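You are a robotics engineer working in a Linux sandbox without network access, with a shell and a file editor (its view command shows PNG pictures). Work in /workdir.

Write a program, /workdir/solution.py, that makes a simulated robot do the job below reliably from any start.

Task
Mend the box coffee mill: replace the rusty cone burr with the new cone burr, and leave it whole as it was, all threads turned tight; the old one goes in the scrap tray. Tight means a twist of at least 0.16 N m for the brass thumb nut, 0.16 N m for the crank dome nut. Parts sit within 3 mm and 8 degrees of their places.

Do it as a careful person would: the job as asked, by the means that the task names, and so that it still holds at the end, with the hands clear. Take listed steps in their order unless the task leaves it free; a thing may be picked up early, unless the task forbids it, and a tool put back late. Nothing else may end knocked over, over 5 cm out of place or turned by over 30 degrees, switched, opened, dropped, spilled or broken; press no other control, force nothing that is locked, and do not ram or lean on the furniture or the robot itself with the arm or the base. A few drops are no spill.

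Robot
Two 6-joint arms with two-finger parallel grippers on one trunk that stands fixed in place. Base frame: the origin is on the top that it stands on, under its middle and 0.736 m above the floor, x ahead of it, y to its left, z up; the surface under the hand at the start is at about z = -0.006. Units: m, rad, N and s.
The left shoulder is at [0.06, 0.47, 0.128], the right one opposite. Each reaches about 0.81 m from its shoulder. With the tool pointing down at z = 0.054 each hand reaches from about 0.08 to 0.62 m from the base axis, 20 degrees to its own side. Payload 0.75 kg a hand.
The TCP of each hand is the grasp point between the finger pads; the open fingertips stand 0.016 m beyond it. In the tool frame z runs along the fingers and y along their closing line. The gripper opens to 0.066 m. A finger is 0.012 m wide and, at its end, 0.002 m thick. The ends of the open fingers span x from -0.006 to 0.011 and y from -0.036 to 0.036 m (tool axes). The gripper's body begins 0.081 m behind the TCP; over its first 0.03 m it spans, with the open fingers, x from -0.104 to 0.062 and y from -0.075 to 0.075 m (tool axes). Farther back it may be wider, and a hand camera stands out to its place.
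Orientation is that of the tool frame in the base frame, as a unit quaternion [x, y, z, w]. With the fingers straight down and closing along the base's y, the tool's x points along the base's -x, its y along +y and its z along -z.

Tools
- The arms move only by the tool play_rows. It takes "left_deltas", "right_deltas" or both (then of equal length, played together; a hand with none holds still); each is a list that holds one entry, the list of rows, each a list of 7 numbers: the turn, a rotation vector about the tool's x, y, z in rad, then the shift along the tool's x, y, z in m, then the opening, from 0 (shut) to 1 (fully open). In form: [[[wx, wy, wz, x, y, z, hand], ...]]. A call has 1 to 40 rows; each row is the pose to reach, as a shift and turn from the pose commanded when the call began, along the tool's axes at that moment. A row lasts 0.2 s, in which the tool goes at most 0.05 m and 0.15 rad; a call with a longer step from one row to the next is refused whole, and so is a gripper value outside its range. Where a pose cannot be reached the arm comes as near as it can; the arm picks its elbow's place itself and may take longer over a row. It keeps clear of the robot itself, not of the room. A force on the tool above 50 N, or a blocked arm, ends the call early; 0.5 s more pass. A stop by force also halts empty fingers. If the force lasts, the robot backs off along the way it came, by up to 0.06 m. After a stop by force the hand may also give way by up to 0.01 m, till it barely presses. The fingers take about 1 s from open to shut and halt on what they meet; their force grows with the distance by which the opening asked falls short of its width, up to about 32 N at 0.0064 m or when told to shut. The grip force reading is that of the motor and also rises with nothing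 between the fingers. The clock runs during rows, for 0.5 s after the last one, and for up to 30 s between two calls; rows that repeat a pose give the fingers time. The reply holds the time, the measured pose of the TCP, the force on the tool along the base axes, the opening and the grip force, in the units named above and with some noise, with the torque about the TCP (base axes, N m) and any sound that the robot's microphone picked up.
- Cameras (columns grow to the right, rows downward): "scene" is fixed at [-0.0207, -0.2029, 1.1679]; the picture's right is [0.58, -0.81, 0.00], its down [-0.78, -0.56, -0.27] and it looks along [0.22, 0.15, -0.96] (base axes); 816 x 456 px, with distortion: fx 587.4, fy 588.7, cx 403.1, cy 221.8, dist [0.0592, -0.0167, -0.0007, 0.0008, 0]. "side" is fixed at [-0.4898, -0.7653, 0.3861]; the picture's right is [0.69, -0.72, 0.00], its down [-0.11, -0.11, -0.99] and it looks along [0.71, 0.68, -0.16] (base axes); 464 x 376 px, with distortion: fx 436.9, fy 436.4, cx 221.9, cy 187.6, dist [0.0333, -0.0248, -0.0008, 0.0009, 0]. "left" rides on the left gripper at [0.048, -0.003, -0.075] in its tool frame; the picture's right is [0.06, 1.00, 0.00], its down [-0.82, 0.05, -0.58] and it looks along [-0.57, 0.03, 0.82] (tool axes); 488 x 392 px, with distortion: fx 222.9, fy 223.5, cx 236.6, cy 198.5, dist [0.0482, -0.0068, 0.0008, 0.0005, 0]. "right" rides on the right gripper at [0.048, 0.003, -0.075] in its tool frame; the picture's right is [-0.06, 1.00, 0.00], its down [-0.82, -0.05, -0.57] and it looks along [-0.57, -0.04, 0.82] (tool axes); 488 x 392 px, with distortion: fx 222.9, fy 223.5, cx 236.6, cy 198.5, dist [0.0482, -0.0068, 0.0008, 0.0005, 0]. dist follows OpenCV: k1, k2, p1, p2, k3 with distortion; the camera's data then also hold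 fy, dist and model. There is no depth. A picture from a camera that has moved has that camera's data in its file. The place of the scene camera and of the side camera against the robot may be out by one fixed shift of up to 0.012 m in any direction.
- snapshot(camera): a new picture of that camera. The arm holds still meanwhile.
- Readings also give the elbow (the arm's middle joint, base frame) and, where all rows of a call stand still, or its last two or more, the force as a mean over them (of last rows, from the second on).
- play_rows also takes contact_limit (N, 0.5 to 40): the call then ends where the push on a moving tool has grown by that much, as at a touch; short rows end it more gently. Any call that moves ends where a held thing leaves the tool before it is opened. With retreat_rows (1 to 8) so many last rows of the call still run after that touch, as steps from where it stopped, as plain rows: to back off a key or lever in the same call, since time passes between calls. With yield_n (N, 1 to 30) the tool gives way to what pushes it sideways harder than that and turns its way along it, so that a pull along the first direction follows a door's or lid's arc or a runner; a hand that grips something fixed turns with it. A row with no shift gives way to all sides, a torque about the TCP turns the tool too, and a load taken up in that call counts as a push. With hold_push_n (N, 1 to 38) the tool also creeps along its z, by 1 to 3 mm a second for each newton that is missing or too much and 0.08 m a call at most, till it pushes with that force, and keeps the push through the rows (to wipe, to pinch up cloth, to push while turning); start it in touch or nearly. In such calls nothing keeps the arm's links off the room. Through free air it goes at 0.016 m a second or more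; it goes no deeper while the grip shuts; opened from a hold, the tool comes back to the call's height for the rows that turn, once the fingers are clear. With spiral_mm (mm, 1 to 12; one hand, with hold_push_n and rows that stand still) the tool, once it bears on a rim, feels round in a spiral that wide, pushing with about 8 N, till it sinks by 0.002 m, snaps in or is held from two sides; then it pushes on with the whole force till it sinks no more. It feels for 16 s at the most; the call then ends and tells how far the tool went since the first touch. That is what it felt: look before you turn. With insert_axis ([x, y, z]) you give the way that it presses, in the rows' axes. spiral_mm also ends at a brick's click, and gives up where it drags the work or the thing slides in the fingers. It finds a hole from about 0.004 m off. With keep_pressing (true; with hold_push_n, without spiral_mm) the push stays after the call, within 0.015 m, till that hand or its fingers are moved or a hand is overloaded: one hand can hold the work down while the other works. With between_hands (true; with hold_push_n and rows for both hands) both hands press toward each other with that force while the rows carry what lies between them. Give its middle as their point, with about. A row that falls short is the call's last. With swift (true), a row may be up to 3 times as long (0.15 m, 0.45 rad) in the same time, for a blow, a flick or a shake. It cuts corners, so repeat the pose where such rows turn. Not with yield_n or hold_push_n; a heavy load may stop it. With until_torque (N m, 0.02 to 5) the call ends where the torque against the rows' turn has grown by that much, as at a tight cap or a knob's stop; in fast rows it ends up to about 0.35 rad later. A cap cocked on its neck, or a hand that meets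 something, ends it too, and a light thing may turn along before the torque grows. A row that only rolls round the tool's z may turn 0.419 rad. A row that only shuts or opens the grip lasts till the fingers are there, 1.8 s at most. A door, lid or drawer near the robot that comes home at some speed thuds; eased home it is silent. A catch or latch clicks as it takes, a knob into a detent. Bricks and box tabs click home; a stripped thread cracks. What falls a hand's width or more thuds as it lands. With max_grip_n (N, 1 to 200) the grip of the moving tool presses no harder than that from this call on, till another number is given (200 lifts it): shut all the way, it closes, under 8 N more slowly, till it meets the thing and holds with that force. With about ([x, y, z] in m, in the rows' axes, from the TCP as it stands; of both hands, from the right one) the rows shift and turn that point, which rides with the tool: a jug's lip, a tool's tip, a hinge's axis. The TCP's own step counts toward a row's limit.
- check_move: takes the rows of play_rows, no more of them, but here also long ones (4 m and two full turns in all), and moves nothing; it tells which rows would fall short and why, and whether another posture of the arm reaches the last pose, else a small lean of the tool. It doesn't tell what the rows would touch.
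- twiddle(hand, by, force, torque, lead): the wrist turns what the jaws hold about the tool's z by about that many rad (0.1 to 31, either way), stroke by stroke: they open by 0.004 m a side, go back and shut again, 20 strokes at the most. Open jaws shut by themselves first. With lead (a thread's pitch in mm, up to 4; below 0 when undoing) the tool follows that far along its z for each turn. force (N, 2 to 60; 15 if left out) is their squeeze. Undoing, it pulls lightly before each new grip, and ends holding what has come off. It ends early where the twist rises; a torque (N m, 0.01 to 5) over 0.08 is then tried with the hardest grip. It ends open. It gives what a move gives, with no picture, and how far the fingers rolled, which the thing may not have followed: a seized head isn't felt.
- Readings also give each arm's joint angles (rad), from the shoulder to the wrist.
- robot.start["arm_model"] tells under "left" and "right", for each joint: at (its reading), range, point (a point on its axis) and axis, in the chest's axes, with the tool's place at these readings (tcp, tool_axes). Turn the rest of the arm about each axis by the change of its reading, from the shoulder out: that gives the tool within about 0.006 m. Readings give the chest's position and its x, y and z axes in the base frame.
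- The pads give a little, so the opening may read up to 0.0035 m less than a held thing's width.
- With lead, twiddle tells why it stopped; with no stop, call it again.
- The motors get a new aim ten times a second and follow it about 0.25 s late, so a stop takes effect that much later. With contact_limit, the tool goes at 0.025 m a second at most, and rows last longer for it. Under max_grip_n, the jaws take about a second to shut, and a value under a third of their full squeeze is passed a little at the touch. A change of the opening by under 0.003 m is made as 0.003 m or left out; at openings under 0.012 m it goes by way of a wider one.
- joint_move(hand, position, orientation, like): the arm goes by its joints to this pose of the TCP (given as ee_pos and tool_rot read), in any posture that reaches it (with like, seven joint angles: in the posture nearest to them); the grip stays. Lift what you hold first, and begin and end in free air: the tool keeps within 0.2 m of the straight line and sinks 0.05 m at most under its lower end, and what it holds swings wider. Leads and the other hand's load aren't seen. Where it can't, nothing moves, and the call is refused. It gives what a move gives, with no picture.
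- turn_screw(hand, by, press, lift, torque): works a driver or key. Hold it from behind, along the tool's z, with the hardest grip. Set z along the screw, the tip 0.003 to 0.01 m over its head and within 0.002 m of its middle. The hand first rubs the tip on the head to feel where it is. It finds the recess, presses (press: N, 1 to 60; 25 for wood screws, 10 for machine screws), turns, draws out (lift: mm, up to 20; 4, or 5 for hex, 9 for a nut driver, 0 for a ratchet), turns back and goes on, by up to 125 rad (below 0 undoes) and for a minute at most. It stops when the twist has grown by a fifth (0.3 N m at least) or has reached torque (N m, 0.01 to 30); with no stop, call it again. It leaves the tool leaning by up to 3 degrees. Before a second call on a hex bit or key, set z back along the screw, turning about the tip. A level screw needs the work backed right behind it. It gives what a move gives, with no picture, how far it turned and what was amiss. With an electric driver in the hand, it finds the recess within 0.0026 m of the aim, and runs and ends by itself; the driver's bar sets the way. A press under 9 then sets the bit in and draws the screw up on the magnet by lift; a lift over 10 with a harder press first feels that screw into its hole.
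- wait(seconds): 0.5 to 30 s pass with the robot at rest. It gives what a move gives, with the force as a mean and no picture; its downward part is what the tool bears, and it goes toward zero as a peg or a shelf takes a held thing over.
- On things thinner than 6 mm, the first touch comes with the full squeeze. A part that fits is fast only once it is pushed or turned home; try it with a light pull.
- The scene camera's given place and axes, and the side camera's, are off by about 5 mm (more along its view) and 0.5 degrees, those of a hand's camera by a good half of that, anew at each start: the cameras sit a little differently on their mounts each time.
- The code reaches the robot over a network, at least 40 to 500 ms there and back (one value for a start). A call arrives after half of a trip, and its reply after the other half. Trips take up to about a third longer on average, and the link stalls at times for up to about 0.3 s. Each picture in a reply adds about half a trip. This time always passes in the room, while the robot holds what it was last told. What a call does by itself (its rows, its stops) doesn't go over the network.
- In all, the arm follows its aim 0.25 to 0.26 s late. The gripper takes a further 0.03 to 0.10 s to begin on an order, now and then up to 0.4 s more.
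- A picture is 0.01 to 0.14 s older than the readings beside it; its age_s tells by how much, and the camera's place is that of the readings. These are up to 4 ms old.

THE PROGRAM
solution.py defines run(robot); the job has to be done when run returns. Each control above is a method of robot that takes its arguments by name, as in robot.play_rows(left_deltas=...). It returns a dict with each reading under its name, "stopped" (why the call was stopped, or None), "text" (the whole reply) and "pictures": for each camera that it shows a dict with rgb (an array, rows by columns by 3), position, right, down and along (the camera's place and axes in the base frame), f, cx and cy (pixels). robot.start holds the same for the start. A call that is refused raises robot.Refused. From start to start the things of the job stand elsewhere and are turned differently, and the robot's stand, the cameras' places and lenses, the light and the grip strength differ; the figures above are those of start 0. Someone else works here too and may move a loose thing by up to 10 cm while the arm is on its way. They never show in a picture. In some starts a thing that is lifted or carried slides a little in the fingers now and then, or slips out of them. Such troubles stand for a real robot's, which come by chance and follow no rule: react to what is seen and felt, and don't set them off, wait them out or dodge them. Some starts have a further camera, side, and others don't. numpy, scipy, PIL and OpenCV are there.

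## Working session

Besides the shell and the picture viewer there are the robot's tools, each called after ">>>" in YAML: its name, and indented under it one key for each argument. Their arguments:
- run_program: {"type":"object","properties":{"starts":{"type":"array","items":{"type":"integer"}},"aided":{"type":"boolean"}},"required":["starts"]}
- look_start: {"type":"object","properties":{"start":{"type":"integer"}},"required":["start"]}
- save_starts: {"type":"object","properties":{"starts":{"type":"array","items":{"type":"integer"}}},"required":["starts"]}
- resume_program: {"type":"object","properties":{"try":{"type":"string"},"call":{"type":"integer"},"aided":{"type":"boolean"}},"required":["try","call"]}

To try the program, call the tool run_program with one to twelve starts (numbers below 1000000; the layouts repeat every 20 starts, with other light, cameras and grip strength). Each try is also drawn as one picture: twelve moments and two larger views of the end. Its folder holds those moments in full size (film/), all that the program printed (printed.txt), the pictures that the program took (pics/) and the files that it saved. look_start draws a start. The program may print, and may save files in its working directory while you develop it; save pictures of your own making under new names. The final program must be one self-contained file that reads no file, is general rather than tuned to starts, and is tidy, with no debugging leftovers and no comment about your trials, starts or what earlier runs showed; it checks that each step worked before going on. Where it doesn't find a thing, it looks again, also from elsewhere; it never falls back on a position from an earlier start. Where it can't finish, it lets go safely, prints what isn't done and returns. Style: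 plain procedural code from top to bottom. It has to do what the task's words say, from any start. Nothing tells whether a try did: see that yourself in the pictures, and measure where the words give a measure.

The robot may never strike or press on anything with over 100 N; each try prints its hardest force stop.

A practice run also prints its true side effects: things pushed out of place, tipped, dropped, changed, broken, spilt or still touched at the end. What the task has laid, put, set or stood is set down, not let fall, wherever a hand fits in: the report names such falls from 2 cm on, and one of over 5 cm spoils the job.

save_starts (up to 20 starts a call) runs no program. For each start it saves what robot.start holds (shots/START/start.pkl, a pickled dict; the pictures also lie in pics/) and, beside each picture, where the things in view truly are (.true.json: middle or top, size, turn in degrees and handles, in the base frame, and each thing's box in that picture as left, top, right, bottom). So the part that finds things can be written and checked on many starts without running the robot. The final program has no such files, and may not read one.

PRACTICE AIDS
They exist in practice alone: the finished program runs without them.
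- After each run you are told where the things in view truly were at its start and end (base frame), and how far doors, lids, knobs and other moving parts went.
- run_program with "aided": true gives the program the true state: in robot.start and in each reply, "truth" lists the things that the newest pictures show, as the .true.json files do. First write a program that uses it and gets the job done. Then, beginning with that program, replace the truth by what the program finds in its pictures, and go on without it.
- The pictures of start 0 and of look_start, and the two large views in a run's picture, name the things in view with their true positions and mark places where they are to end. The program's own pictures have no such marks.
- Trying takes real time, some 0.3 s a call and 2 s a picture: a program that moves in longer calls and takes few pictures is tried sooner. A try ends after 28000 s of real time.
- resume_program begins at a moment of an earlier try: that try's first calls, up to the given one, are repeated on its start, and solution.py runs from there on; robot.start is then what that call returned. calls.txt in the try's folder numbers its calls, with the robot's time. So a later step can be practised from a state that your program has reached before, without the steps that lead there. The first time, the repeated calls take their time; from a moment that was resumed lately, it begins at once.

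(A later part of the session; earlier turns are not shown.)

```bash
cd /workdir && cat src/70_plan.py src/90_run.py
```

```text
# ---------------------------------------------------------------- choosing hands, grips and places

PUT_BACK_UNTURNED = ("ring burr", "hopper", "crank")
KNOB = np.array([90, 0, 27]) * MM  # of the crank
STROKE = 1.6  # rad that the wrist rolls in one stroke on a nut
MAST = np.array([(0.013 - 0.32 * z, 0, z, 0.04) for z in np.arange(0, 0.6, 0.02)] + [(0, 0, 0.06, 0.055)])
CLUTTER_HEIGHT = 0.08
OVERHANG = 0.08  # how far a sill or a shelf may stand out over the table

# In millimetres: the middle of the grip, the opening on the way there, the width
# that the fingers close on, and how far above its seat the part is clear of the mill.
GRIPS = {part: SimpleNamespace(at=np.array(at) * MM, opening=opening * MM, width=width * MM, clear=clear * MM)
         for part, at, opening, width, clear in [
    ("dome nut", (0, 0, 9), 36, 23.5, 10.2),
    ("crank", (0, 0, 6.5), 34, 21.3, 22.2),
    ("near thumb nut", (0, 0, 9.5), 34, 23.5, 11.7),
    ("far thumb nut", (0, 0, 9.5), 34, 23.5, 11.7),
    ("hopper", (-34.6, 0, 56.4), 20, 4, 96),
    ("ring burr", (0, 0, 13), 66, 50, 92.2),
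    ("rusty burr", (0, 0, 25), 40, 21.3, 92.2),
    ("new burr", (0, 0, 25), 40, 21.3, 92.2)]}


def has_fallen_over(w, part):
    return tilt_of(where(w, part)) > 45 * DEG


def ways_to_grip(w, part):
    """Tool poses in the part's frame. What has fallen over is taken aslant, to be turned up on the way."""
    at, tilt = GRIPS[part].at, tilt_of(where(w, part)) / DEG
    sides = {"hopper": [(-90, 13), (90, -13)], "crank": [(0, 0), (180, 0)]}.get(part, [(0, 0)])
    leans = [0] if part in (*NUTS, "crank") else [0, 10, -10, 20]
    if has_fallen_over(w, part):
        leans = [tilt - 20, tilt - 30, tilt - 40, 20 - tilt, 30 - tilt, 40 - tilt, 50 - tilt]
        if part == "crank":
            at, sides = KNOB, [(-90, 0), (90, 0)]
        elif part in NUTS:
            at = at - (0, 0, 2 * MM)
    from_pads = pose((-1.5 * MM, 0, 4 * MM - TIP))
    return [pointing_down(at * w.scale, heading * DEG, ahead * DEG, aside * DEG) @ from_pads
            for heading, aside in sides for ahead in leans]


def stance(w, part, grasp):
    """The pose, as upright as the grasp allows, in which to put a part down on the table."""
    tilt, height = next(rest for rest in ways_to_rest(part) if lean_of(grasp) - rest[0] < 56 * DEG)
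    lean = min(lean_of(grasp) - tilt, 40 * DEG)
    return pose((0, 0, where(w, "table")[2, 3] + height * w.scale), twist(tipped(grasp, np.pi - lean) @ inv(grasp))[:3])


def turns_round(count):
    return [upright((0, 0, 0), 2 * np.pi * i / count) for i in range(count)]


def symmetries(part):
    return turns_round({"hopper": 2, "crank": 1}.get(part, 24))


def map_table(w, pic):
    """Notes how far each cell is from anything at all, from unknown things, and from tall unknown things."""
    bare, _ = bare_table(w, pic)
    to_camera = inv(where(w, pic["camera"]))
    known = [solid for name in located(w)
             for solid in placed(w.shapes[name], to_camera @ where(w, name), w.scale)]
    rays = apply(to_camera @ where(w, "table"), np.c_[GRID[~bare], np.zeros((~bare).sum())])
    covered = np.zeros_like(bare)
    covered[~bare] = cast(known, rays[:, :2] / rays[:, 2:])[1] != ROOM
    unknown = ~bare & (distance_to(covered) > 0.022)
    outline = cv2.convexHull(cv2.findNonZero(bare.astype(np.uint8)))
    beyond = cv2.fillConvexPoly(np.zeros(bare.shape, np.uint8), outline, 1) == 0
    beyond[-1] = True
    w.by_wall = distance_to(beyond & (GRID[..., 0] > 0.25)) < OVERHANG
    tall = bulky(~unknown) | w.by_wall
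    w.room = np.minimum(distance_to(~bare), distance_to(beyond) - OVERHANG)
    w.to_unknown, w.to_tall = distance_to(unknown), distance_to(tall) - distance_to(~tall)


def clearance(w, balls, part):
    """How far balls stay from the camera's mast and from all things but one part."""
    centres, cells = balls[..., :3], cell_of(balls)
    gap = (np.linalg.norm(centres[..., None, :] - MAST[:, :3], axis=-1) - MAST[:, 3]).min(-1)
    gap = np.minimum(gap, w.to_tall[cells] + 0.1 * centres[..., 2])
    gap = np.minimum(gap, np.hypot(w.to_unknown[cells], np.maximum(centres[..., 2] - CLUTTER_HEIGHT, 0)))
    for name in located(w):
        if name != part:
            for solid, _, back in placed(w.shapes[name], where(w, name), w.scale):
                points = apply(back, centres)
                if "profile" in solid:
                    points[..., 0], points[..., 1] = np.hypot(points[..., 0], points[..., 1]), 0
                outside = points - np.clip(points, solid["low"], solid["high"])
                gap = np.minimum(gap, np.linalg.norm(outside, axis=-1) * MM * w.scale)
    return gap - balls[..., 3]


def crowding(w, balls, part):
    return np.exp(1.5 - np.maximum(clearance(w, balls, part), -0.05) / 0.015).sum(-1)


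def awkwardness(w, hand, part, at, grasp):
    """The cost of holding a part at a pose, with the lift and the twists that go with that."""
    tools, arm = [at @ grasp], w.arms[hand]
    if lean_of(tools[0]) > 52 * DEG:
        return np.inf
    if at[2, 3] > 0.05:
        tools.append(raised(at, GRIPS[part].clear * w.scale) @ grasp)
        if part in (*NUTS, "new burr"):
            tools += [at @ upright((0, 0, 0), side * STROKE / 2) @ grasp for side in (-1, 1)]
    elif lean_of(tools[0]) > ASLANT:
        tools.append(drawn_back(tools[0], 0.08))
        tools.append(raised(tipped(tools[1], np.pi - ASLANT), 0.16))
    costs, q = [], None
    for T in tools:
        q, lean = posture(arm, T, q)
        strain = 0.5 * lean / DEG + 6 * max(0.9 - q[2], 0) + 3 * lean_of(T)
        strain += 0.1 * q[5] ** 2 + 100 * max(abs(q[5]) - 2.7, 0) + 3 * max(lean_of(T) / DEG - 41, 0)
        costs.append(strain + crowding(w, hand_balls(T, GRIPS[part].opening), part))
    return np.mean(costs)


def free_spots(w, hand, part, grasp):
    """A few of the roomiest poses on the table for a part that the hand holds."""
    arm, spots = w.arms[hand], GRID[::8, ::8][w.room[::8, ::8] > 0.02]
    out = spots - arm.points[0, :2]
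    near = (np.abs(np.linalg.norm(out, axis=1) - 0.36) < 0.14) & (spots[:, 0] > 0.08 - 0.4 * np.abs(spots[:, 1]))
    spots, out = np.c_[spots[near], np.zeros((near.sum(), 2))], out[near]
    detour = 3 * np.linalg.norm(spots[:, :2] - where(w, "mill")[:2, 3], axis=1)
    detour += ((np.linalg.norm(out, axis=1) - 0.36) / 0.07) ** 2
    length, radius = {"hopper": ((-0.05, 0.05), 0.055), "crank": ((0, 0.09), 0.015),
                      "ring burr": ((0, 0), 0.028)}.get(part, ((0, 0), 0.015))
    best = []
    for turn in turns_round(12) if len(spots) else []:
        at = turn @ stance(w, part, grasp)
        footprint = spots[:, None] + np.c_[apply(at, np.outer(np.linspace(*length, 4), (1, 0, 0))), [radius] * 4]
        room = np.minimum(w.room[cell_of(footprint)] - radius, clearance(w, footprint, part)).min(1)
        cost = np.exp(3 - room / 0.015) + crowding(w, spots[:, None] + hand_balls(at @ grasp, GRIPS[part].opening), part)
        cost += detour + 0.3 * wrap(np.arctan2(out[:, 1], out[:, 0]) - heading_of(at @ grasp)) ** 2
        best.append((cost.min() + tilt_of(at) / DEG, pose(spots[cost.argmin(), :3]) @ at))
    return sorted(best, key=lambda pair: pair[0])[:3]


def best_goal(w, hand, part, grasp, place):
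    """The cheapest pose, with its cost, in which to put a part on the "mill", the "tray" or the "table"."""
    if place == "table":
        goals = free_spots(w, hand, part, grasp)
    else:
        middle = seat_of(w, part) if place == "mill" else raised(where(w, "tray"), 3.5 * MM)
        goals = [(0, middle @ turn) for turn in turns_round(1 if part in PUT_BACK_UNTURNED else 24)]
    costs = [(extra + awkwardness(w, hand, part, at, grasp), at) for extra, at in goals]
    return min(costs, key=lambda pair: pair[0], default=(np.inf, None))


def choose_grip(w, part, place):
    """The hand and the grasp that suit both where a part is and where it is to go.
    What has been tried before counts as worse."""
    options = []
    for hand in HANDS:
        for number, way in enumerate(ways_to_grip(w, part)):
            choice = part, place, hand, number
            picks = sorted([(awkwardness(w, hand, part, where(w, part), turn @ way), turn @ way)
                            for turn in symmetries(part)], key=lambda pair: pair[0])
            for here, grasp in picks if place == "mill" and part in PUT_BACK_UNTURNED else picks[:1]:
                cost = (here + best_goal(w, hand, part, grasp, place)[0]) * 1.2 ** w.tried.count(choice)
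                options.append((cost + 2 * sum(old[:3] == choice[:3] for old in w.tried), hand, grasp, choice))
    cost, hand, grasp, choice = min(options, key=lambda option: option[0])
    L("plan", part, place, hand, f"cost {cost:.1f} other {min(o[0] for o in options if o[1] != hand):.1f} heading {heading_of(where(w, part) @ grasp)/DEG:.0f} lean {180-tilt_of(grasp)/DEG:.0f}", posture(w.arms[hand], where(w, part) @ grasp))  #DEV
    if not np.isfinite(cost):
        raise Trouble(f"neither hand can take the {part} to the {place}")
    w.tried.append(choice)
    return hand, grasp


# ---------------------------------------------------------------- when a step has gone wrong

def clear_hands(w):
    """Stands on the table what is still held, and takes both hands away from the work."""
    for hand, arm in w.arms.items():
        if arm.holds:
            if on_pin(w, arm.holds):
                lift_off(w, hand, arm.holds)
            set_down(w, hand, arm.holds, "table")
        if arm.opening == 0:
            grip(w, hand, min(arm.width + 0.014, FULL_OPENING))
        here = where(w, hand)
        if np.hypot(*here[:2, 3]) < 0.12 and here[2, 3] > 0.2:
            move(w, hand, pose(0.25 * (REST[hand] - here)[:3, 3]) @ here)
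    overview(w)


def find_again(w, name):
    """Looks for a thing where it was last, and then everywhere."""
    distance = LOOK_FROM.get(name, 0.14)
    if name in located(w) and name in SEATS and on_pin(w, name, 0.03):
        heights = offset(w, name)[2], LEDGES.get(name, 6 * MM), 0
        pic = look_at(w, raised(seat_of(w, name), heights[0] / 2)[:3, 3], distance)
        if see(w, pic, "mill") and see_on_pin(w, pic, name, turn_of(w, name), heights, 0.3):
            return
    elif name in located(w):
        stand(w, name, where(w, name), doubt(0, 3, 8, 0 if name == "mill" else 2))
        if see(w, look_at(w, where(w, name)[:3, 3], distance), name, 0.35):
            return
    find(w, name)


def recover(w, part):
    clear_hands(w)
    if part:
        for name in ["mill"] + ["tray"] * (part == "rusty burr") + [part] * (part not in w.seated):
            find_again(w, name)


def set_upright(w, part):
    """Stands a part on the table that has fallen over, or onto the mill; a quarter turn at a time."""
    for _ in range(5):
        if w.parent[part] == "mill" or where(w, part)[2, 3] < 0.05 and not has_fallen_over(w, part):
            return
        set_down(w, pick_up(w, part, "table"), part, "table")
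    raise Trouble(f"the {part} does not stand up")


def attempt(w, step, part=None):
    """Tries a step several times, with a new look at things in between; tells whether it worked."""
    for turn in range(6):
        try:
            if turn:
                recover(w, part)
            if part:
                set_upright(w, part)
                step(w, part)
            else:
                step(w)
            return True
        except (Trouble, w.robot.Refused) as trouble:
            print("Trouble:", trouble)
            L("TROUBLE", trouble, _tb.format_exc().split("in attempt")[-1].count("File") and [x.split()[-1] for x in _tb.format_exc().splitlines() if "File" in x and not x.endswith((" g", " call"))])  #DEV
    return False


def give_up(w):
    """Lowers what is still held until it bears on something, lets go and draws back."""
    for hand, arm in w.arms.items():
        try:
            if arm.holds:
                arm.holds = None
                for _ in range(4):
                    in_place(w, hand, [(0, 0)] * 30, **pushing(w, hand))
            grip(w, hand, min(arm.width + 0.014, FULL_OPENING))
            travel(w, hand, REST[hand])
        except (Trouble, w.robot.Refused) as trouble:
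            print("Trouble:", trouble)


# ---------------------------------------------------------------- the job

def pick_up(w, part, place):
    """Takes a part from the table or off the mill; gives the hand that holds it."""
    overview(w)
    hand, grasp = choose_grip(w, part, place)
    on_mill = w.parent[part] == "mill"
    reach_for(w, hand, part, grasp)
    if on_mill and part in NUTS:
        undo_nut(w, hand, part, grasp)
    take_hold(w, hand, part)
    if on_mill:
        lift_off(w, hand, part)
    return hand


def put_aside(w, part):
    if w.parent[part] == "mill":
        set_down(w, pick_up(w, part, "table"), part, "table")


def in_tray(w, part):
    floor = w.shapes["tray"][0]["high"] * w.scale * MM
    return (np.abs(apply(inv(where(w, "tray")), where(w, part)[:3, 3])) < floor + (-0.01, -0.01, 0.02)).all()


def scrap(w, part):
    if not in_tray(w, part):
        set_down(w, pick_up(w, part, "tray"), part, "tray")
    if not in_tray(w, part):
        raise Trouble(f"the {part} is not in the tray")


def is_home(w, part):
    miss = offset(w, part)
    return np.hypot(*miss[:2]) < 2.5 * MM and miss[2] < 3 * MM


def fit_part(w, part):
    if not is_home(w, part):
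        hand = pick_up(w, part, "mill")
        put_on = feel_for_pin if part == "crank" else slide_on
        put_on(w, hand, part, bring_over(w, hand, part))
        let_go(w, hand, part, "mill")
    if not is_home(w, part):
        raise Trouble(f"the {part} does not sit in its place")


def screw_on(w, part):
    hand = pick_up(w, part, "mill")
    feel_for_pin(w, hand, part, bring_over(w, hand, part))
    do_up_nut(w, hand, part)


STEPS = [("find the mill, the tray and the new burr", survey, None),
         *[(f"take off the {part}", put_aside, part)
           for part in ("dome nut", "crank", "near thumb nut", "far thumb nut", "hopper", "ring burr")],
         ("put the rusty burr in the scrap tray", scrap, "rusty burr"),
         *[(f"fit the {part}", screw_on if part in NUTS else fit_part, part)
           for part in ("new burr", "ring burr", "hopper", "near thumb nut", "far thumb nut", "crank", "dome nut")],
         ("take the hands away", clear_hands, None)]


def run(robot):
    w = make_world(robot)
    for number, (_, step, part) in enumerate(STEPS):
        if not attempt(w, step, part):
            give_up(w)
            print("Not done:", "; ".join(words for words, _, _ in STEPS[number:]))
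            return
    print("The mill is mended.")
```

```bash
cd /workdir && cat src/80_work.py
```

```text
# ---------------------------------------------------------------- keeping an eye on things

LOOK_FROM = {"mill": 0.27, "tray": 0.17, "hopper": 0.19}  # heights of the hand that show large things whole
LEDGES = {"new burr": 0.0698, "rusty burr": 0.0698, "hopper": 0.0417, "crank": 0.01}  # where parts may catch on the way down


def see(w, pic, name, least=0.22):
    """Measures a thing, allowing for the ways in which it may have moved."""
    if w.parent[name] == "table":
        creep, jump = doubt(0, 0.7, 1, 0), doubt(0, 8, 8, 0)
    elif w.parent[name] in HANDS:
        creep, jump = doubt(0.2, 0.3, 0.15, 0.15), doubt(6, 4, 3, 3)
        if "burr" in name and on_pin(w, name):
            jump = doubt(0.5, 0, 1.5, 3)
    else:
        creep, jump = doubt(0, 0, 0, 0.7), doubt(0, 0, 0, 4) if name in NUTS else doubt(6, 5, 2, 4)
    return track(w, pic, name, creep, jump, least)


def look(w, hand, *names):
    """Measures things in a new picture from a hand; they must all be where they are thought to be."""
    pic = snapshot(w, hand)
    for name in names:
        if not see(w, pic, name):
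            raise Trouble(f"the {name} is not where it was expected")
    return pic


def watched(w, part):
    """What has to be measured to know where a part is."""
    return ["mill"] * (w.parent[part] == "mill") + [part] * (part not in w.seated)


def look_at(w, point, distance, lean=0.0):
    """Takes a picture of a point from a hand and a side that suit it, and rather not from one that was used before."""
    def cost(view):
        used = sum(np.exp(-np.linalg.norm((view[1] - old)[:3, 3] + 0.05 * (view[1] - old)[:3, 0]) / 0.06) for old in w.views)
        return awkwardness(w, view[0], "ring burr", np.eye(4), view[1]) + 30 * np.linalg.norm(view[1][:2, 3] - point[:2]) + 4 * used

    views = [(hand, pointing_down(point, heading * DEG, lean) @ pose((back, 0, -distance)))
             for hand in HANDS for heading in range(0, 360, 20) for back in (0.02, 0.4 * distance)]
    hand, T = min(views, key=cost)
    w.views = w.views[-5:] + [T]
    if not w.arms[hand].holds:
        w.arms[hand].opening = 1.0
    travel(w, hand, T)
    return snapshot(w, hand)


def overview(w):
    for hand in HANDS:
        if np.linalg.norm(where(w, hand)[:3, 3] - REST[hand][:3, 3]) > 0.04:
            travel(w, hand, REST[hand])
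    pic = snapshot(w, "scene")
    map_table(w, pic)
    return pic


def search_pictures(w):
    """The view from above first, then the hands' views of the table all round."""
    yield overview(w)
    for x, y in [(0.22, -0.28), (0.1, -0.18), (0.36, -0.1), (0.36, 0.1), (0.1, 0.18), (0.28, 0.3)]:
        yield look_at(w, np.array([x, y, 0]), 0.31)


def measure_tray(w, pic):
    """Tries trays of several lengths and widths on a picture, and keeps the one that fits best at the table's height."""
    def merit(size):
        w.shapes["tray"] = tray_shape(*np.array(size) / w.scale)
        seen = match(w, pic, "tray")
        return seen.share - 20 * abs(seen.update[2][5])

    merit(max([(x, y)[::way] for x in range(49, 59, 2) for y in range(38, 48, 2) for way in (1, -1)], key=merit))


def confirm(w, name, T, region, last_yaw):
    """Looks from close by at a thing that was sighted at T; tells whether it is there."""
    pic = look_at(w, T[:3, 3], LOOK_FROM.get(name, 0.14))
    places = likely_places(w, pic, name, region & (np.linalg.norm(GRID - T[:2, 3], axis=2) < 0.13))
    places.append((0.6, apply(T, np.array(PATCHES[name][2]) * MM)[:2]))
    for _, T in sightings(w, pic, name, places)[:2]:
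        if last_yaw is not None and np.cos(yaw_of(T) - last_yaw) < 0:
            T = T @ upright((0, 0, 0), np.pi)
        stand(w, name, T, doubt(0, 3, 10, 0 if name == "mill" else 2))
        if name == "tray":
            measure_tray(w, pic)
        if track(w, pic, name, np.zeros(6), np.zeros(6), 0.4 if name in ("mill", "new burr") else 0.3):
            return True
        del w.parent[name]
    return False


def find(w, name):
    """Looks for a thing all over the table. One that looks the same both ways round is taken to have turned least."""
    last_yaw = yaw_of(where(w, name)) if name in ("mill", "hopper") and name in located(w) else None
    w.parent.pop(name, None)
    region = (np.linalg.norm(GRID, axis=2) > 0.06) & (GRID[..., 0] > -0.4 * np.abs(GRID[..., 1]))
    for other in located(w):
        if name not in ("mill", "tray") and other != "tray":
            region &= np.linalg.norm(GRID - where(w, other)[:2, 3], axis=2) > 0.03
    for pic in search_pictures(w):
        for merit, T in sightings(w, pic, name, likely_places(w, pic, name, region & ~w.by_wall)):
            L("sighting", name, f"{merit:.2f}", fmt(T))  #DEV
            if merit > 0.1 and confirm(w, name, T, region, last_yaw):
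                see(w, pic, name, 0.3)
                return
    raise Trouble(f"the {name} is nowhere to be seen")


def survey(w):
    """Calibrates the cameras and the arms, and finds the mill, the tray and the new burr."""
    overview(w)
    for hand in HANDS:
        calibrate_camera(w, hand)
    find(w, "mill")
    for hand, side in zip(HANDS, (-1, 1)):
        for heading in side * np.array([0.5, 1.25, 2.0]):
            travel(w, hand, pointing_down(where(w, "mill")[:3, 3], heading) @ pose((0.04, 0, -0.26)))
            see(w, snapshot(w, hand), "mill")
    for name in ("tray", "new burr"):
        find(w, name)
    overview(w)


# ---------------------------------------------------------------- taking and leaving parts

def offset(w, part):
    """Where a part is, from its seat."""
    return where(w, part)[:3, 3] - seat_of(w, part)[:3, 3]


def turn_of(w, part):
    return yaw_of(inv(seat_of(w, part)) @ where(w, part))


def on_pin(w, part, margin=0.0):
    miss = offset(w, part)
    return np.hypot(*miss[:2]) < 0.012 and miss[2] < GRIPS[part].clear * w.scale + margin


def see_on_pin(w, pic, part, turn, heights, least=0.22):
    """Finds at which of several heights over its seat a part rests; tells whether it shows there."""
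    def share(height):
        at = raised(seat_of(w, part), height) @ upright((0, 0, 0), turn)
        attach(w, part, "mill", at, doubt(1.5, 3, 1, 1.5))
        return match(w, pic, part).share

    share(max(heights, key=share))
    return see(w, pic, part, least)


def close_in(w, hand, T):
    """Brings the fingertips to about a millimetre from where they are with the tool at T."""
    for leeway in np.linspace(1, 2, 7) * MM:
        miss = apply(T, (0, 0, TIP)) - apply(where(w, hand), (0, 0, TIP))
        if miss[2] > 2 * leeway or miss[2] < -0.02:
            move(w, hand, drawn_back(T, 0.015))
            move(w, hand, T, 0.006)
        elif max(np.hypot(*miss[:2]), -miss[2] / 1.5) > leeway or abs(yaw_of(inv(T) @ where(w, hand))) > 3 * DEG:
            nudge(w, hand, T, (0, 0, TIP), level=leeway * (2 if miss[2] > 0 else 1.5))
        else:
            return
    if np.linalg.norm(miss) > 5 * MM:
        raise Trouble(f"the {hand} hand does not get to its place")


def reach_for(w, hand, part, grasp):
    """Puts the open fingers round a part, looking at it on the way."""
    w.arms[hand].opening = GRIPS[part].opening / FULL_OPENING
    travel(w, hand, drawn_back(where(w, part) @ grasp, 0.08))
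    look(w, hand, *watched(w, part))
    move(w, hand, drawn_back(where(w, part) @ grasp, 0.035))
    look(w, hand, *watched(w, part))
    close_in(w, hand, where(w, part) @ grasp)
    look(w, hand, *watched(w, part))
    close_in(w, hand, where(w, part) @ grasp)


def take_hold(w, hand, part):
    if abs(grip(w, hand, 0) - GRIPS[part].width * w.scale) > 3 * MM:
        raise Trouble(f"the fingers did not close on the {part}")
    attach(w, part, hand, where(w, part), doubt(1, 2, 1.5, 1))
    w.arms[hand].holds = part
    look(w, hand, part)


def let_go(w, hand, part, place):
    """Opens the fingers, draws back, and makes sure that the part stands."""
    at = where(w, part)
    grip(w, hand, GRIPS[part].opening)
    w.arms[hand].holds = None
    attach(w, part, "table", tipped(at, nearest_rest(part, at)[0]), doubt(0, 2, 2, 2))
    move(w, hand, drawn_back(where(w, hand), 0.04), 0.012)
    if place != "mill":
        look(w, hand, part)
    elif not see_on_pin(w, look(w, hand, "mill"), part, turn_of(w, part), [0, offset(w, part)[2]]):
        raise Trouble(f"the {part} has not stayed on the mill")


def holding(w, part, T):
    """The tool's pose that puts the held part at T."""
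    return T @ inv(w.local[part])


def over_seat(w, part, height, turn):
    return holding(w, part, raised(seat_of(w, part), height) @ upright((0, 0, 0), turn))


def easy_turn(w, hand, part):
    """The turn of a held part that takes off the twist that the hand feels."""
    return turn_of(w, part) + (0.6 if "burr" in part else 0.3) * w.arms[hand].twist


def pushing(w, hand, force=3):
    return dict(hold_push_n=force, insert_axis=(-where(w, hand)[2, :3]).tolist())


def lift_off(w, hand, part):
    """Draws a part up off its pin in stages, and puts it back if the mill comes along."""
    start, top = offset(w, part)[2], GRIPS[part].clear * w.scale + 0.008
    for _ in range(12):
        height, turn = offset(w, part)[2], easy_turn(w, hand, part)
        if height > top - 0.004:
            return
        move(w, hand, over_seat(w, part, min(height + 0.008 + 0.6 * (height - start), top + 0.004), turn), 0.006)
        pic, guess = snapshot(w, hand), imagined(w)
        track(guess, pic, "mill", doubt(2, 1, 3, 5), doubt(5, 3, 6, 10))
        if (seat_of(guess, part) - seat_of(w, part))[2, 3] > 4 * MM:
            move(w, hand, over_seat(w, part, start, turn), 0.004)
            let_go(w, hand, part, "mill")
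            raise Trouble(f"the {part} sticks on the mill")
        see(w, pic, "mill")
    raise Trouble(f"the {part} does not come clear of the mill")


def set_down(w, hand, part, place):
    """Stands the held part on the table or in the tray."""
    _, goal = best_goal(w, hand, part, inv(w.local[part]), place)
    if goal is None:
        raise Trouble(f"there is no room for the {part}")
    travel(w, hand, holding(w, part, raised(goal, 0.09)))
    sure = see(w, snapshot(w, hand), part)
    if place == "tray":
        look(w, hand, "tray")
        goal = upright(where(w, "tray")[:3, 3] + (0, 0, 3.5 * MM), yaw_of(goal))
    move(w, hand, holding(w, part, raised(goal, 0.025)))
    if sure:
        move(w, hand, holding(w, part, raised(goal, 3 * MM)), 0.006)
    ease(w, hand)
    in_place(w, hand, [(0, 0)] * (5 if sure else 25), **pushing(w, hand))
    let_go(w, hand, part, place)


def line_up(w, hand, part, height, turn, within=0.7 * MM):
    """Brings a held part down to a height over its seat, and into line with it."""
    move(w, hand, over_seat(w, part, height, turn), 0.006)
    for _ in range(6):
        look(w, hand, "mill", part)
        miss = offset(w, part)
        askew = abs(wrap(turn_of(w, part) - turn)) * 0.075 * (part == "hopper")
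        if np.hypot(*miss[:2]) + askew / 2 < within:
            return
        nudge(w, hand, over_seat(w, part, min(height, miss[2]), turn), w.local[part][:3, 3], level=2.5 * MM)


def bear_down(w, hand, part, turn):
    """Bears lightly on a part while steering and twisting it; gives its height over its seat."""
    nudge(w, hand, over_seat(w, part, offset(w, part)[2], turn), w.local[part][:3, 3], bearing=True)
    L("BEAR", f"{w.arms[hand].twist:.2f}")  #DEV
    look(w, hand, "mill", part)
    return offset(w, part)[2]


def get_past_ledge(w, hand, part, turn):
    """Starts the hopper on its studs, or twists the cone until it drops onto the spindle's square."""
    ledge, square = LEDGES[part] * w.scale, part == "new burr"
    middles = [33, 11, -11, -33, -22, 0, 22, 44, 28, 6, -16, -38] if square else [0] * 4
    twists = [12, 12, 4, -4, -12, -7] if square else [0, 0, 0, 0.5, -0.5, 0]
    for middle in turn + np.array(middles) * DEG:
        line_up(w, hand, part, ledge + 0.015, middle, 1.5 * MM if square else 3 * MM)
        line_up(w, hand, part, ledge + 3.5 * MM, middle)
        caught = False
        for aim in middle + np.array(twists) * DEG:
            if bear_down(w, hand, part, easy_turn(w, hand, part) if caught else aim) < ledge - (2 if square else 4) * MM:
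                return
            caught = square and abs(w.arms[hand].twist) > 0.13
        move(w, hand, raised(where(w, hand), 0.012))
    raise Trouble(f"the {part} does not go on")


def feel_for_pin(w, hand, part, turn):
    """Lets the hand feel round until a nut is on its thread, or the crank on its square."""
    top = GRIPS[part].clear * w.scale
    hover, depth = (top + 8 * MM, 5 * MM) if part == "crank" else (top + 4 * MM, top - 2 * MM)
    height = hover
    for spiral in (3, 3, 4, 4, 5):
        line_up(w, hand, part, height, turn)
        ease(w, hand)
        in_place(w, hand, [(0, 0)] * 2, spiral_mm=spiral, **pushing(w, hand, 4))
        look(w, hand, "mill", part)
        miss = offset(w, part)
        if miss[2] > top - 2 * MM or np.hypot(*miss[:2]) > 4 * MM:
            move(w, hand, raised(where(w, hand), top + 0.02 - miss[2]))
            height = hover
        elif miss[2] > depth:
            height = miss[2] + 4 * MM
        else:
            return
    raise Trouble(f"the {part} does not go on")


def bring_over(w, hand, part):
    """Carries the held part to above its pin; gives the turn that it is to have there."""
    turn = yaw_of(inv(seat_of(w, part)) @ best_goal(w, hand, part, inv(w.local[part]), "mill")[1])
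    travel(w, hand, over_seat(w, part, GRIPS[part].clear * w.scale + 0.025, turn))
    look(w, hand, "mill", part)
    return turn


def slide_on(w, hand, part, turn):
    """Threads a burr or the hopper over the spindle and takes it down to its seat."""
    def aim():
        return easy_turn(w, hand, part) if part == "new burr" else turn

    line_up(w, hand, part, GRIPS[part].clear * w.scale + 4 * MM, turn, (1.2 if part == "new burr" else 3) * MM)
    if part in LEDGES:
        get_past_ledge(w, hand, part, turn)
    line_up(w, hand, part, (0.018 if part == "hopper" else 0.034) * w.scale, aim(), 2 * MM)
    line_up(w, hand, part, 4 * MM, aim(), MM)
    for _ in range(5):
        if bear_down(w, hand, part, aim()) < 1.8 * MM:
            break
    if offset(w, part)[2] > 0.015:
        raise Trouble(f"the {part} does not slide down")


# ---------------------------------------------------------------- nuts

SNUG, FIRM, TIGHT = 0.08, 0.15, 0.22  # N m as read, which includes the friction of the wrist
DROOP = pose((0, 0, MM), (0, 5 * DEG, 0))  # how the crank hangs while its nut is loose


def round_nut(w, part, grasp, sense):
    """The tool's pose at the start of a stroke; sense is 1 to do a nut up and -1 to undo it."""
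    return upright(seat_of(w, part)[:3, 3], yaw_of(where(w, part))) @ grasp @ pose(turn=(0, 0, -sense * STROKE / 2))


def spin_nut(w, hand, part, grasp, sense, **options):
    """Gives a nut three quick strokes; tells whether a stop on torque cut them short."""
    close_in(w, hand, round_nut(w, part, grasp, sense))
    angles = np.linspace(0, sense * STROKE, 5)
    stroke = [(angle, 0) for angle in angles] + [(angle, GRIPS[part].opening) for angle in angles[::-1]]
    stiff = in_place(w, hand, stroke * 3, **options)
    if stiff:
        grip(w, hand, GRIPS[part].opening)
    look(w, hand, "mill", part)
    return stiff


def is_tight(twists):
    """Single readings are noisy, so it takes several that are well over the mark."""
    return np.maximum(np.array(twists) - TIGHT, 0).sum() > 0.28


def wring_nut(w, hand, part, grasp, sense, earlier=()):
    """Turns a nut in small steps, pressing down so that the mill stays put, until it is
    tight or the fingers begin to slide off; gives the twists that it has taken so far."""
    close_in(w, hand, round_nut(w, part, grasp, sense))
    grip(w, hand, 0)
    press(w, hand)
    start, twists = where(w, hand), list(earlier)
    for _ in range(8):
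        in_place(w, hand, [(sense * (0.07 if part == "dome nut" else 0.13), 0)] * 4)
        twists.append(w.arms[hand].twist)
        if is_tight(twists) or np.hypot(*(where(w, hand) - start)[:2, 3]) > 4 * MM:
            break
    L("twists", 0, np.array([0] + twists[len(earlier):]) * 100)  #DEV
    ease(w, hand)
    grip(w, hand, GRIPS[part].opening)
    look(w, hand, "mill", part)
    return twists


def undo_nut(w, hand, part, grasp):
    """Turns a nut until it no longer rises."""
    attach(w, part, "mill", where(w, part), doubt(0, 0, 0, 1))
    if all(np.mean(wring_nut(w, hand, part, grasp, -1)[-3:]) < -FIRM for _ in range(4)):
        raise Trouble(f"the {part} does not come loose")
    if "crank" in w.seated:
        attach(w, "crank", "mill", seat_of(w, "crank") @ DROOP, doubt(3, 5, 1, 1))
    heights = [0, 0]
    for _ in range(18):
        spin_nut(w, hand, part, grasp, -1)
        heights.append(offset(w, part)[2])
        if heights[-1] > 3 * MM and heights[-1] - heights[-3] < 0.5 * MM:
            move(w, hand, raised(where(w, part) @ grasp, 0.015))
            close_in(w, hand, where(w, part) @ grasp)
            return
    raise Trouble(f"the {part} does not come undone")


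def do_up_nut(w, hand, part):
    """Runs the nut that the hand has set on its thread down, and tightens it."""
    grasp = ways_to_grip(w, part)[0]
    on_thread = raised(upright(seat_of(w, part)[:3, 3], heading_of(where(w, hand))), offset(w, part)[2])
    grip(w, hand, GRIPS[part].opening)
    w.arms[hand].holds = None
    attach(w, part, "mill", on_thread, doubt(0, 0, 0, 2))
    look(w, hand, "mill", part)
    twists = [0]
    for _ in range(30):
        stiff = max(twists[-3:]) > FIRM or spin_nut(w, hand, part, grasp, 1, until_torque=SNUG)
        twists = wring_nut(w, hand, part, grasp, 1, twists) if stiff and offset(w, part)[2] < 2.5 * MM else [0]
        if is_tight(twists):
            return
    raise Trouble(f"the {part} does not do up")
```

```bash
cd /workdir && cat dev/hooks.py dev/tumble.py tmp/mk.sh tmp/sum.sh tmp/lr.sh tmp/sub.py tmp/ed.py; ls dev runs | head -150
```

```text
# ======================= DEV HOOKS
import os as _os, pickle as _pk, time as _tm, traceback as _tb
np.set_printoptions(suppress=True, linewidth=200, precision=1)
_D = SimpleNamespace(f=None, n=0, t=0, truth={}, w=None, pic=None, rec=None)
def L(*a):
    print(f"[{_D.n} {_D.t:.0f}s]", *a, file=_D.f, flush=True)
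_NM = {"mill": "box coffee mill", "rusty burr": "rusty cone burr", "new burr": "new cone burr", "ring burr": "ring burr", "hopper": "bean hopper", "near thumb nut": "brass thumb nut", "far thumb nut": "brass thumb nut", "crank": "mill crank", "dome nut": "crank dome nut", "tray": "scrap tray"}
_CE = {"mill": (0, 0, 94.2), "rusty burr": (0, 0, 15.5), "new burr": (0, 0, 15.5), "ring burr": (0, 0, 11), "hopper": (0, 0, 33.2), "near thumb nut": (0, 0, 7), "far thumb nut": (0, 0, 7), "crank": (45.5, 0, 19.5), "dome nut": (0, 0, 9.25), "tray": (0, 0, 13.5)}
def fmt(T):
    return f"{T[:3,3]*1000} yaw {yaw_of(T)/DEG:.1f} lean {T[:2,2]/DEG}" + (" FLIP" if T[2,2] < 0 else "")
def tru(w, name):
    c = _D.truth.get(_NM.get(name))
    if not c or name not in w.parent: return ""
    p = apply(where(w, name), np.array(_CE[name]) * MM * w.scale)
    t = min(c, key=lambda t: np.linalg.norm(t["centre"] - p))
    return f"| est-true {(p - t['centre'])*1000} tyaw {t['yaw']} ttilt {t['tilt']}"
class _Rob:
    def __init__(s, r):
        s.r = r; s.start = r.start; s.Refused = r.Refused; s.note(r.start)
    def note(s, rep):
        new = {}
        for t in rep.get("truth") or []: new.setdefault(t["name"], []).append(t)
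        if new: _D.truth = new
        _D.t = rep.get("time_s", _D.t)
    def __getattr__(s, k):
        def call(**a):
            try: rep = getattr(s.r, k)(**a)
            except s.r.Refused as e:
                L("REFUSED", k, e); raise
            _D.n += 1; s.note(rep)
            _pk.dump((k, a, {x: (y if x != "pictures" else {c: {**p, "rgb": cv2.imencode(".png", p["rgb"], [cv2.IMWRITE_PNG_COMPRESSION, 1])[1]} for c, p in y.items()}) for x, y in rep.items()}), _D.rec); _D.rec.flush()
            if k != "snapshot":
                h = a.get("hand") or ("right" if "right_deltas" in a else "left")
                ex = {x: y for x, y in rep.items() if y and not x.startswith(("left_", "right_", "chest", "stops so far", "time_s", "text", "truth", "pictures")) and "joints allow" not in x}
                rows = a.get(h + "_deltas", [[]])[0]
                L("  .", k, h[0], len(rows), np.array(rows[-1][:6]) * [57.3, 57.3, 57.3, 1e3, 1e3, 1e3] if rows else "", {x: y for x, y in a.items() if "deltas" not in x and x != "hand"} or "", "p", np.array(rep.get(h + "_ee_pos", [0])) * 1000, "F", rep.get(h + "_ft_force"), "Tz", rep.get(h + "_ft_torque", [0])[-1], "w", rep.get(h + "_gripper_width"), "q6", rep.get(h + "_joint angles", [0])[-1], "!" + str(ex)[:150] if ex else "")
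            return rep
        return call
def _flush():
    pic = _D.pic
    if pic is None: return
    im = cv2.resize((255 * (pic["rgb"][..., ::-1] / 255.) ** .7).astype(np.uint8), None, fx=2, fy=2, interpolation=cv2.INTER_CUBIC)
    for P, hit in pic.get("marks", [])[-4:]:
        for p, h in zip(project(pic, P), hit):
            cv2.circle(im, (int(p[0] * 2 + 1), int(p[1] * 2 + 1)), 1, (0, 255, 0) if h > .25 else (255, 0, 255), -1)
    cv2.imwrite(f"ov/{pic['n']:04d}_{pic['camera'][0]}.jpg", im, [cv2.IMWRITE_JPEG_QUALITY, 88]); _D.pic = None
_snapshot = snapshot
def snapshot(w, camera):
    _flush(); _D.w = w; pic = _snapshot(w, camera); pic["n"] = _D.n; _D.pic = pic
    _pk.dump({k: v for k, v in vars(w).items() if k not in ("robot", "room", "to_unknown", "to_tall", "by_wall")}, open(f"st/{_D.n:04d}.pkl", "wb"))
    return pic
def _tracked(w, pic, name, fits, jumped, ok):
    f = fits[int(jumped)]; st = f.update[2]
    rel = f"rel {twist(inv(seat_of(w, name)) @ upright((0, 0, 0), 0) @ where(w, name))[2]/DEG:.1f}d {offset(w, name) * 1000} tilt {tilt_of(where(w, name))/DEG:.1f}" if name in SEATS and "mill" in w.parent and np.hypot(*offset(w, name)[:2]) < 0.03 else fmt(where(w, name))
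    L("see" if w is _D.w else "guess", pic["camera"][0], name, "OK" if ok else "NO", f"JUMP({fits[0].share:.2f})" * int(jumped), f"{f.share:.2f} chi {np.sqrt(st@np.linalg.solve(f.update[1], st)):.1f}", st * [57.3, 57.3, 57.3, 1e3, 1e3, 1e3] if jumped else "", rel, f"s {w.scale:.3f}" if name == "mill" else "", tru(w, name))
def _wrap(name):
    fn = globals().get(name)
    if fn is None: return
    def g(w, *a, **k):
        L(">>", name, *[x for x in a if isinstance(x, (str, float, int))]); r = fn(w, *a, **k)
        if name == "calibrate_camera": L("<<", r)
        return r
    globals()[name] = g
for _n in "calibrate_camera survey find put_aside scrap fit_part screw_on find_again clear_hands take_hold undo_nut do_up_nut wring_nut feel_for_pin lift_off set_down slide_on get_past_ledge let_go recover confirm".split(): _wrap(_n)
STEPS = [(a, globals()[b.__name__], c) for a, b, c in STEPS]
def load_world(robot, path):
    w = SimpleNamespace(**_pk.load(open(path, "rb"))); w.robot = robot; w.views = getattr(w, "views", [])
    m = _os.path.dirname(path) + "/map.pkl"
    if _os.path.exists(m): w.room, w.to_unknown, w.to_tall, w.by_wall = (*_pk.load(open(m, "rb")), GRID[..., 0] > 0.6)[:4]; _pk.dump((w.room, w.to_unknown, w.to_tall, w.by_wall), open("st/map.pkl", "wb"))
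    _D.w = w; take_readings(w, robot.start); return w
_map_table = map_table
def map_table(w, pic):
    _map_table(w, pic); _pk.dump((w.room, w.to_unknown, w.to_tall, w.by_wall), open("st/map.pkl", "wb"))
_run = run
def run(robot):
    _os.makedirs("ov", exist_ok=True); _os.makedirs("st", exist_ok=True); cv2.setNumThreads(1)
    _D.f = open("log.txt", "w"); _D.rec = open("rec.pkl", "wb"); _pk.dump(robot.start, _D.rec); t = _tm.time(); c = _tm.process_time()
    try: _run(_Rob(robot))
    except Exception:
        L(_tb.format_exc()); print("CRASH", _tb.format_exc().splitlines()[-1])
    _flush(); L("real", _tm.time() - t, "cpu", _tm.process_time() - c)
def T_(name):
    return [(t["centre"], t["foot_top_z"], t["yaw"], t["tilt"]) for t in _D.truth.get(_NM[name], [])]
def tumble(w, part, tilt, sign=1):
    g = globals(); keep = g["ways_to_grip"]
    at, heading = (KNOB, 90 * sign) if part == "crank" else (GRIPS[part].at * (0.8 if "thumb" in part else 1), 0)
    pads = pose((-1.5 * MM, 0, 4 * MM - TIP))
    g["ways_to_grip"] = lambda w, part: [pointing_down(at * w.scale, heading * DEG, -38 * DEG) @ pads]
    try: hand = pick_up(w, part, "table")
    finally: g["ways_to_grip"] = keep
    spot = apply(where(w, part), at * w.scale); z0 = where(w, part)[2, 3]
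    bearing = heading_of(where(w, hand))
    P = lambda h, lean: pointing_down((*spot[:2], z0 + h), bearing, lean * DEG) @ pads
    h = TUMBLED[part][0][1] * MM * w.scale
    move(w, hand, P(0.05, -38)); move(w, hand, P(0.05, 52)); move(w, hand, P(h + 0.001, 52), 0.01)
    w.arms[hand].holds = None; grip(w, hand, GRIPS[part].opening)
    if tilt > 110:
        move(w, hand, P(h + 0.004, 10)); move(w, hand, P(h + 0.004, -38)); close_in(w, hand, P(h, -38)); grip(w, hand, 0)
        move(w, hand, P(0.05, -38)); move(w, hand, P(0.05, 45)); move(w, hand, P(0.014, 45), 0.01); grip(w, hand, GRIPS[part].opening)
    attach(w, part, "table", pose(spot), np.zeros(6))
    move(w, hand, raised(where(w, hand) @ pose((0, 0, -0.03)), 0.06))
#!/bin/bash
# mk.sh run call first last [recover]
cat > /workdir/dev/e16.py <<X
def run(robot):
    w = load_world(robot, "/workdir/runs/$1/st/$(printf %04d $2).pkl")
    if ${5:-0}: attempt(w, recover, STEPS[$3][2])
    for _, step, part in STEPS[$3:$4 + 1]:
        if not attempt(w, step, part): break
X
cd /workdir; ./build.sh dev dev/e16.py
#!/bin/bash
# sum.sh 031
for d in /workdir/runs/$1_*; do echo "== $(basename $d) $(tail -1 $d/log.txt | cut -c1-26) $(grep -c 'out of reach' $d/log.txt) oor; plans $(grep '] plan' $d/log.txt | sed 's/.* \([lr]\)[a-z]* cost \([0-9inf]*\).* lean \([0-9]*\) .*/\1\2\/\3/; s/\/0$//' | tr '\n' ' ')"
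grep TROUBLE $d/log.txt | sed "s/ [0-9]*s\] TROUBLE//; s/'attempt', //; s/'//g" | cut -c1-170
awk '/>> (get_past_ledge|feel_for_pin)/{printf " | %s:", $6} /BEAR/{printf "b"} /spiral_mm/{printf "s"} />> do_up_nut/{u=1} />> (undo_nut|screw_on|fit_part)/{u=0} /RECHECK/{u=1;printf " | RE"} u&&/until_torque/{printf (/stopped/?"!":".")} u&&/twists/{sub(/.*twists/,""); gsub(/\.[0-9]*/,""); gsub(/ +/," "); sub(/\[ ?0 /,"["); sub(/ \]/,"]"); printf "%s",$0}' $d/log.txt; echo; done
#!/bin/bash
# lr.sh run from to [drop] [width]
/workdir/tmp/ll.sh "${4:-@@@}" 400 /workdir/runs/$1 | awk -F'[][ ]' -v a=$2 -v b=$3 '$2>=a && $2<=b' | sed "s/^\[\([0-9]*\) [0-9]*s\]/\1/; s/see . //; s/ OK//; s/ lean \[-*0. -*0.\]//; s/'hold_push_n'/hp/; s/ q6 .[0-9.]*//; s/{'stopped': 'stopped in/{/; s/ (\(left\|right\) hand)//" | cut -c1-${5:-150}
def sub(p,a,b,n=1):
    p=p if '/' in p else [f for f in __import__('glob').glob('/workdir/src/*.py') if p in f][0]
    s=open(p).read(); assert s.count(a)==n,(p,a,s.count(a)); open(p,'w').write(s.replace(a,b))
def put(name,text):
    "replace a whole top-level function"
    import re,glob
    for p in glob.glob('/workdir/src/*.py'):
        s=open(p).read(); m=re.search(r'^def %s\(.*?(?=^\S|\Z)'%name,s,re.S|re.M)
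        if m:
            open(p,'w').write(s[:m.start()]+(text.strip('\n')+('\n\n\n' if name!='run' else '\n') if text else '')+s[m.end():]); return
    raise KeyError(name)
from sub import *
sub('50_','''    up = [true_joints(w, hand)]
    up += joints_along(arm, up[0], between(now, raised(now, max(height - now[2, 3], 0))))
    down = [posture(arm, T)[0]]
    down += joints_along(arm, down[0], between(T, raised(T, max(height - T[2, 3], 0))))
''','''    up, down = way_up(arm, true_joints(w, hand), now, height), way_up(arm, posture(arm, T)[0], T, height)
''')
sub('50_','''def travel(''','''def way_up(arm, q, T, height):
    """Joint angles from a pose straight up to a height; fingers that lean a lot are straightened on the way."""
    top = raised(tipped(T, max(tilt_of(T), 155 * DEG)), max(height - T[2, 3], 0))
    return [q] + joints_along(arm, q, between(T, top))


def travel(''')
sub('70_','''    costs, q = [], None
''','''    elif lean_of(tools[0]) > ASLANT:
        tools.append(drawn_back(tools[0], 0.08))
        tools.append(raised(tipped(tools[1], np.pi - ASLANT), 0.16))
    costs, q = [], None
''')
sub('50_','lean_of(T) < 27 * DEG','lean_of(T) < ASLANT')
sub('50_','max(tilt_of(T), 155 * DEG)','max(tilt_of(T), np.pi - ASLANT)')
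sub('50_','REST = {','ASLANT = 27 * DEG  # fingers that lean more than this lean a lot\nREST = {')
sub('80_','def look_at(w, point, distance):','def look_at(w, point, distance, lean=0.0):')
sub('80_','pointing_down(point, heading * DEG) @','pointing_down(point, heading * DEG, lean) @')
dev:
ba.py
common.py
e1.py
e10.py
e11.py
e12.py
e13.py
e14.py
e15.py
e16.py
e17.py
e18.py
e19.py
e2.py
e3.py
e4.py
e5.py
e6.py
e7.py
e8.py
e9.py
hooks.py
kin.py
model.py
t1.py
t2.py
t3.py
t4.py
t5.py
t6.py
t7.py
tumble.py
vis.py

runs:
002_start4
003_start1
003_start16
003_start18
003_start4
004_start4
005_start4
006_start4
007_start4
008_start4
009_start4
010_start11
010_start4
010_start7
011_start19
011_start4
012_start4
013_start4
014_start4
015_start4
016_start4
017_start4
018_start4
020_start4
021_start4
022_start4
023_start4
024_start4
025_start4
026_start4
027_start0
027_start1
027_start2
027_start7
028_start0
028_start1
028_start2
028_start3
028_start5
028_start7
029_start0
030_start0
031_start10
031_start16
031_start19
031_start4
031_start8
031_start9
032_start9
033_start40
033_start41
033_start42
033_start43
033_start45
033_start46
033_start47
033_start51
034_start46
035_start40
036_start40
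037_start40
```

```bash
cd /workdir && cat tmp/disc.py; cat dev/e19.py; cat tmp/off.py; cat tmp/ll.sh; du -sh runs; df -h . | tail -1
```

```text
from off import *
lib.TUMBLED["dome nut"].append((180,18.5))
for run,n,part,d,lab,w,pic,p in pickle.load(open('tumbled.pkl','rb')):
    if part=='crank' and lab==0: continue
    places=likely_places(w,pic,part,np.linalg.norm(GRID-p,axis=2)<0.05)
    spot=places[0][1] if places and part!='ring burr' else p
    A,B,C=[],[],[]
    for tilt,_ in ways_to_rest(part):
        s,T=max((sighting(w,pic,part,sp,tilt) for sp in (spot,p)),key=lambda x:x[0]); A.append(s)
        g=imagined(w); stand(g,part,T,doubt(3,3,1,1)); p2=dict(pic,knee=60); B.append(match(g,p2,part).share); f,wt=p2['last']; C.append((f/wt).mean())
    k=[round(t/DEG) for t,_ in ways_to_rest(part)].index(lab)
    r=lambda X:f"{X[k]/max(x for i,x in enumerate(X) if i!=k):.2f}"
    print(n,part[:9],d,lab,f"{places[0][0]:.2f}" if places else None,np.round((spot-p)*1000),*[f"{s:.2f}" for s in A],'|',r(A),r(B),r(C))
def tumble(w, part, tilt, sign=1):
    g = globals(); keep = g["ways_to_grip"]
    at, heading = (KNOB, 90 * sign) if part == "crank" else (GRIPS[part].at * (0.8 if "thumb" in part else 1), 0)
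    pads = pose((-1.5 * MM, 0, 4 * MM - TIP))
    g["ways_to_grip"] = lambda w, part: [pointing_down(at * w.scale, heading * DEG, -38 * DEG) @ pads]
    try: hand = pick_up(w, part, "table")
    finally: g["ways_to_grip"] = keep
    spot = apply(where(w, part), at * w.scale); z0 = where(w, part)[2, 3]
    bearing = heading_of(where(w, hand))
    P = lambda h, lean: pointing_down((*spot[:2], z0 + h), bearing, lean * DEG) @ pads
    h = TUMBLED[part][0][1] * MM * w.scale
    move(w, hand, P(0.05, -38)); move(w, hand, P(0.05, 52)); move(w, hand, P(h + 0.001, 52), 0.01)
    w.arms[hand].holds = None; grip(w, hand, GRIPS[part].opening)
    if tilt > 110:
        move(w, hand, P(h + 0.004, 10)); move(w, hand, P(h + 0.004, -38)); close_in(w, hand, P(h, -38)); grip(w, hand, 0)
        move(w, hand, P(0.05, -38)); move(w, hand, P(0.05, 45)); move(w, hand, P(0.014, 45), 0.01); grip(w, hand, GRIPS[part].opening)
    attach(w, part, "table", pose(spot), np.zeros(6))
    move(w, hand, raised(where(w, hand) @ pose((0, 0, -0.03)), 0.06))
def views(w, part, p):
    for d, l in ((0.06, 30), (0.06, 30), (0.06, 30), (0.04, 35), (0.04, 35)):
        try: look_at(w, np.array([*p[:2], 0.012]), d, l * DEG)
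        except Trouble as t: L("TROUBLE", t); snapshot(w, "left")
        L("VIEW", part, d)
def run(robot):
    w = load_world(robot, "/workdir/runs/033_start40/st/0387.pkl")
    for part, tilt in [("far thumb nut", 140), ("near thumb nut", 92), ("dome nut", 140), ("ring burr", 140), ("new burr", 140), ("crank", 90)]:
        if tilt > 100: views(w, part, where(w, part)[:3, 3])
        try: tumble(w, part, tilt, -1)
        except Trouble as t: L("TROUBLE", t); clear_hands(w)
        overview(w)
        t = min(_D.truth[_NM[part]], key=lambda t: np.linalg.norm(t["centre"][:2] - where(w, part)[:2, 3]))
        L("TUMBLED", part, t)
        views(w, part, t["centre"])
import pickle,time,rec,lib
from lib import *
np.set_printoptions(suppress=True,precision=1,linewidth=200)
lib.L=print; lib.fmt=fmt=lambda T:f"{T[:3,3]*1000} yaw {yaw_of(T)/DEG:.0f} tilt {tilt_of(T)/DEG:.0f}"
lib._tracked=lambda w,pic,name,fits,j,ok: print('  track',name,[round(f.share,2) for f in fits],j,ok,fmt(where(w,name)))
_R={}
def state(run,n):
    d='/workdir/runs/'+run
    if d not in _R: _R[d]=rec.load(d)
    w=SimpleNamespace(**pickle.load(open(f'{d}/st/{n:04d}.pkl','rb'))); c,p=rec.pic(_R[d],n)
    return w,prepare(w,c,p),{t['name']:t for t in _R[d][n][2].get('truth') or []}
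#!/bin/bash
# ll.sh drop-pattern width [dir]
d=${3:-$(ls -d /workdir/runs/* | tail -1)}
grep -v "${1:-@@@}" $d/log.txt | sed "s/, 'insert_axis': \[[^]]*\]//" | sed 's/  */ /g; s/\[ /[/g; s/ \]/]/g; s/ | est-true / d/; s/ tyaw / ty/; s/ ttilt / tt/; s/play_rows //; s/, /,/g' | cut -c1-${2:-170}
5.9G	runs
/dev/vda        252G  8.1G   74G  10% /
```

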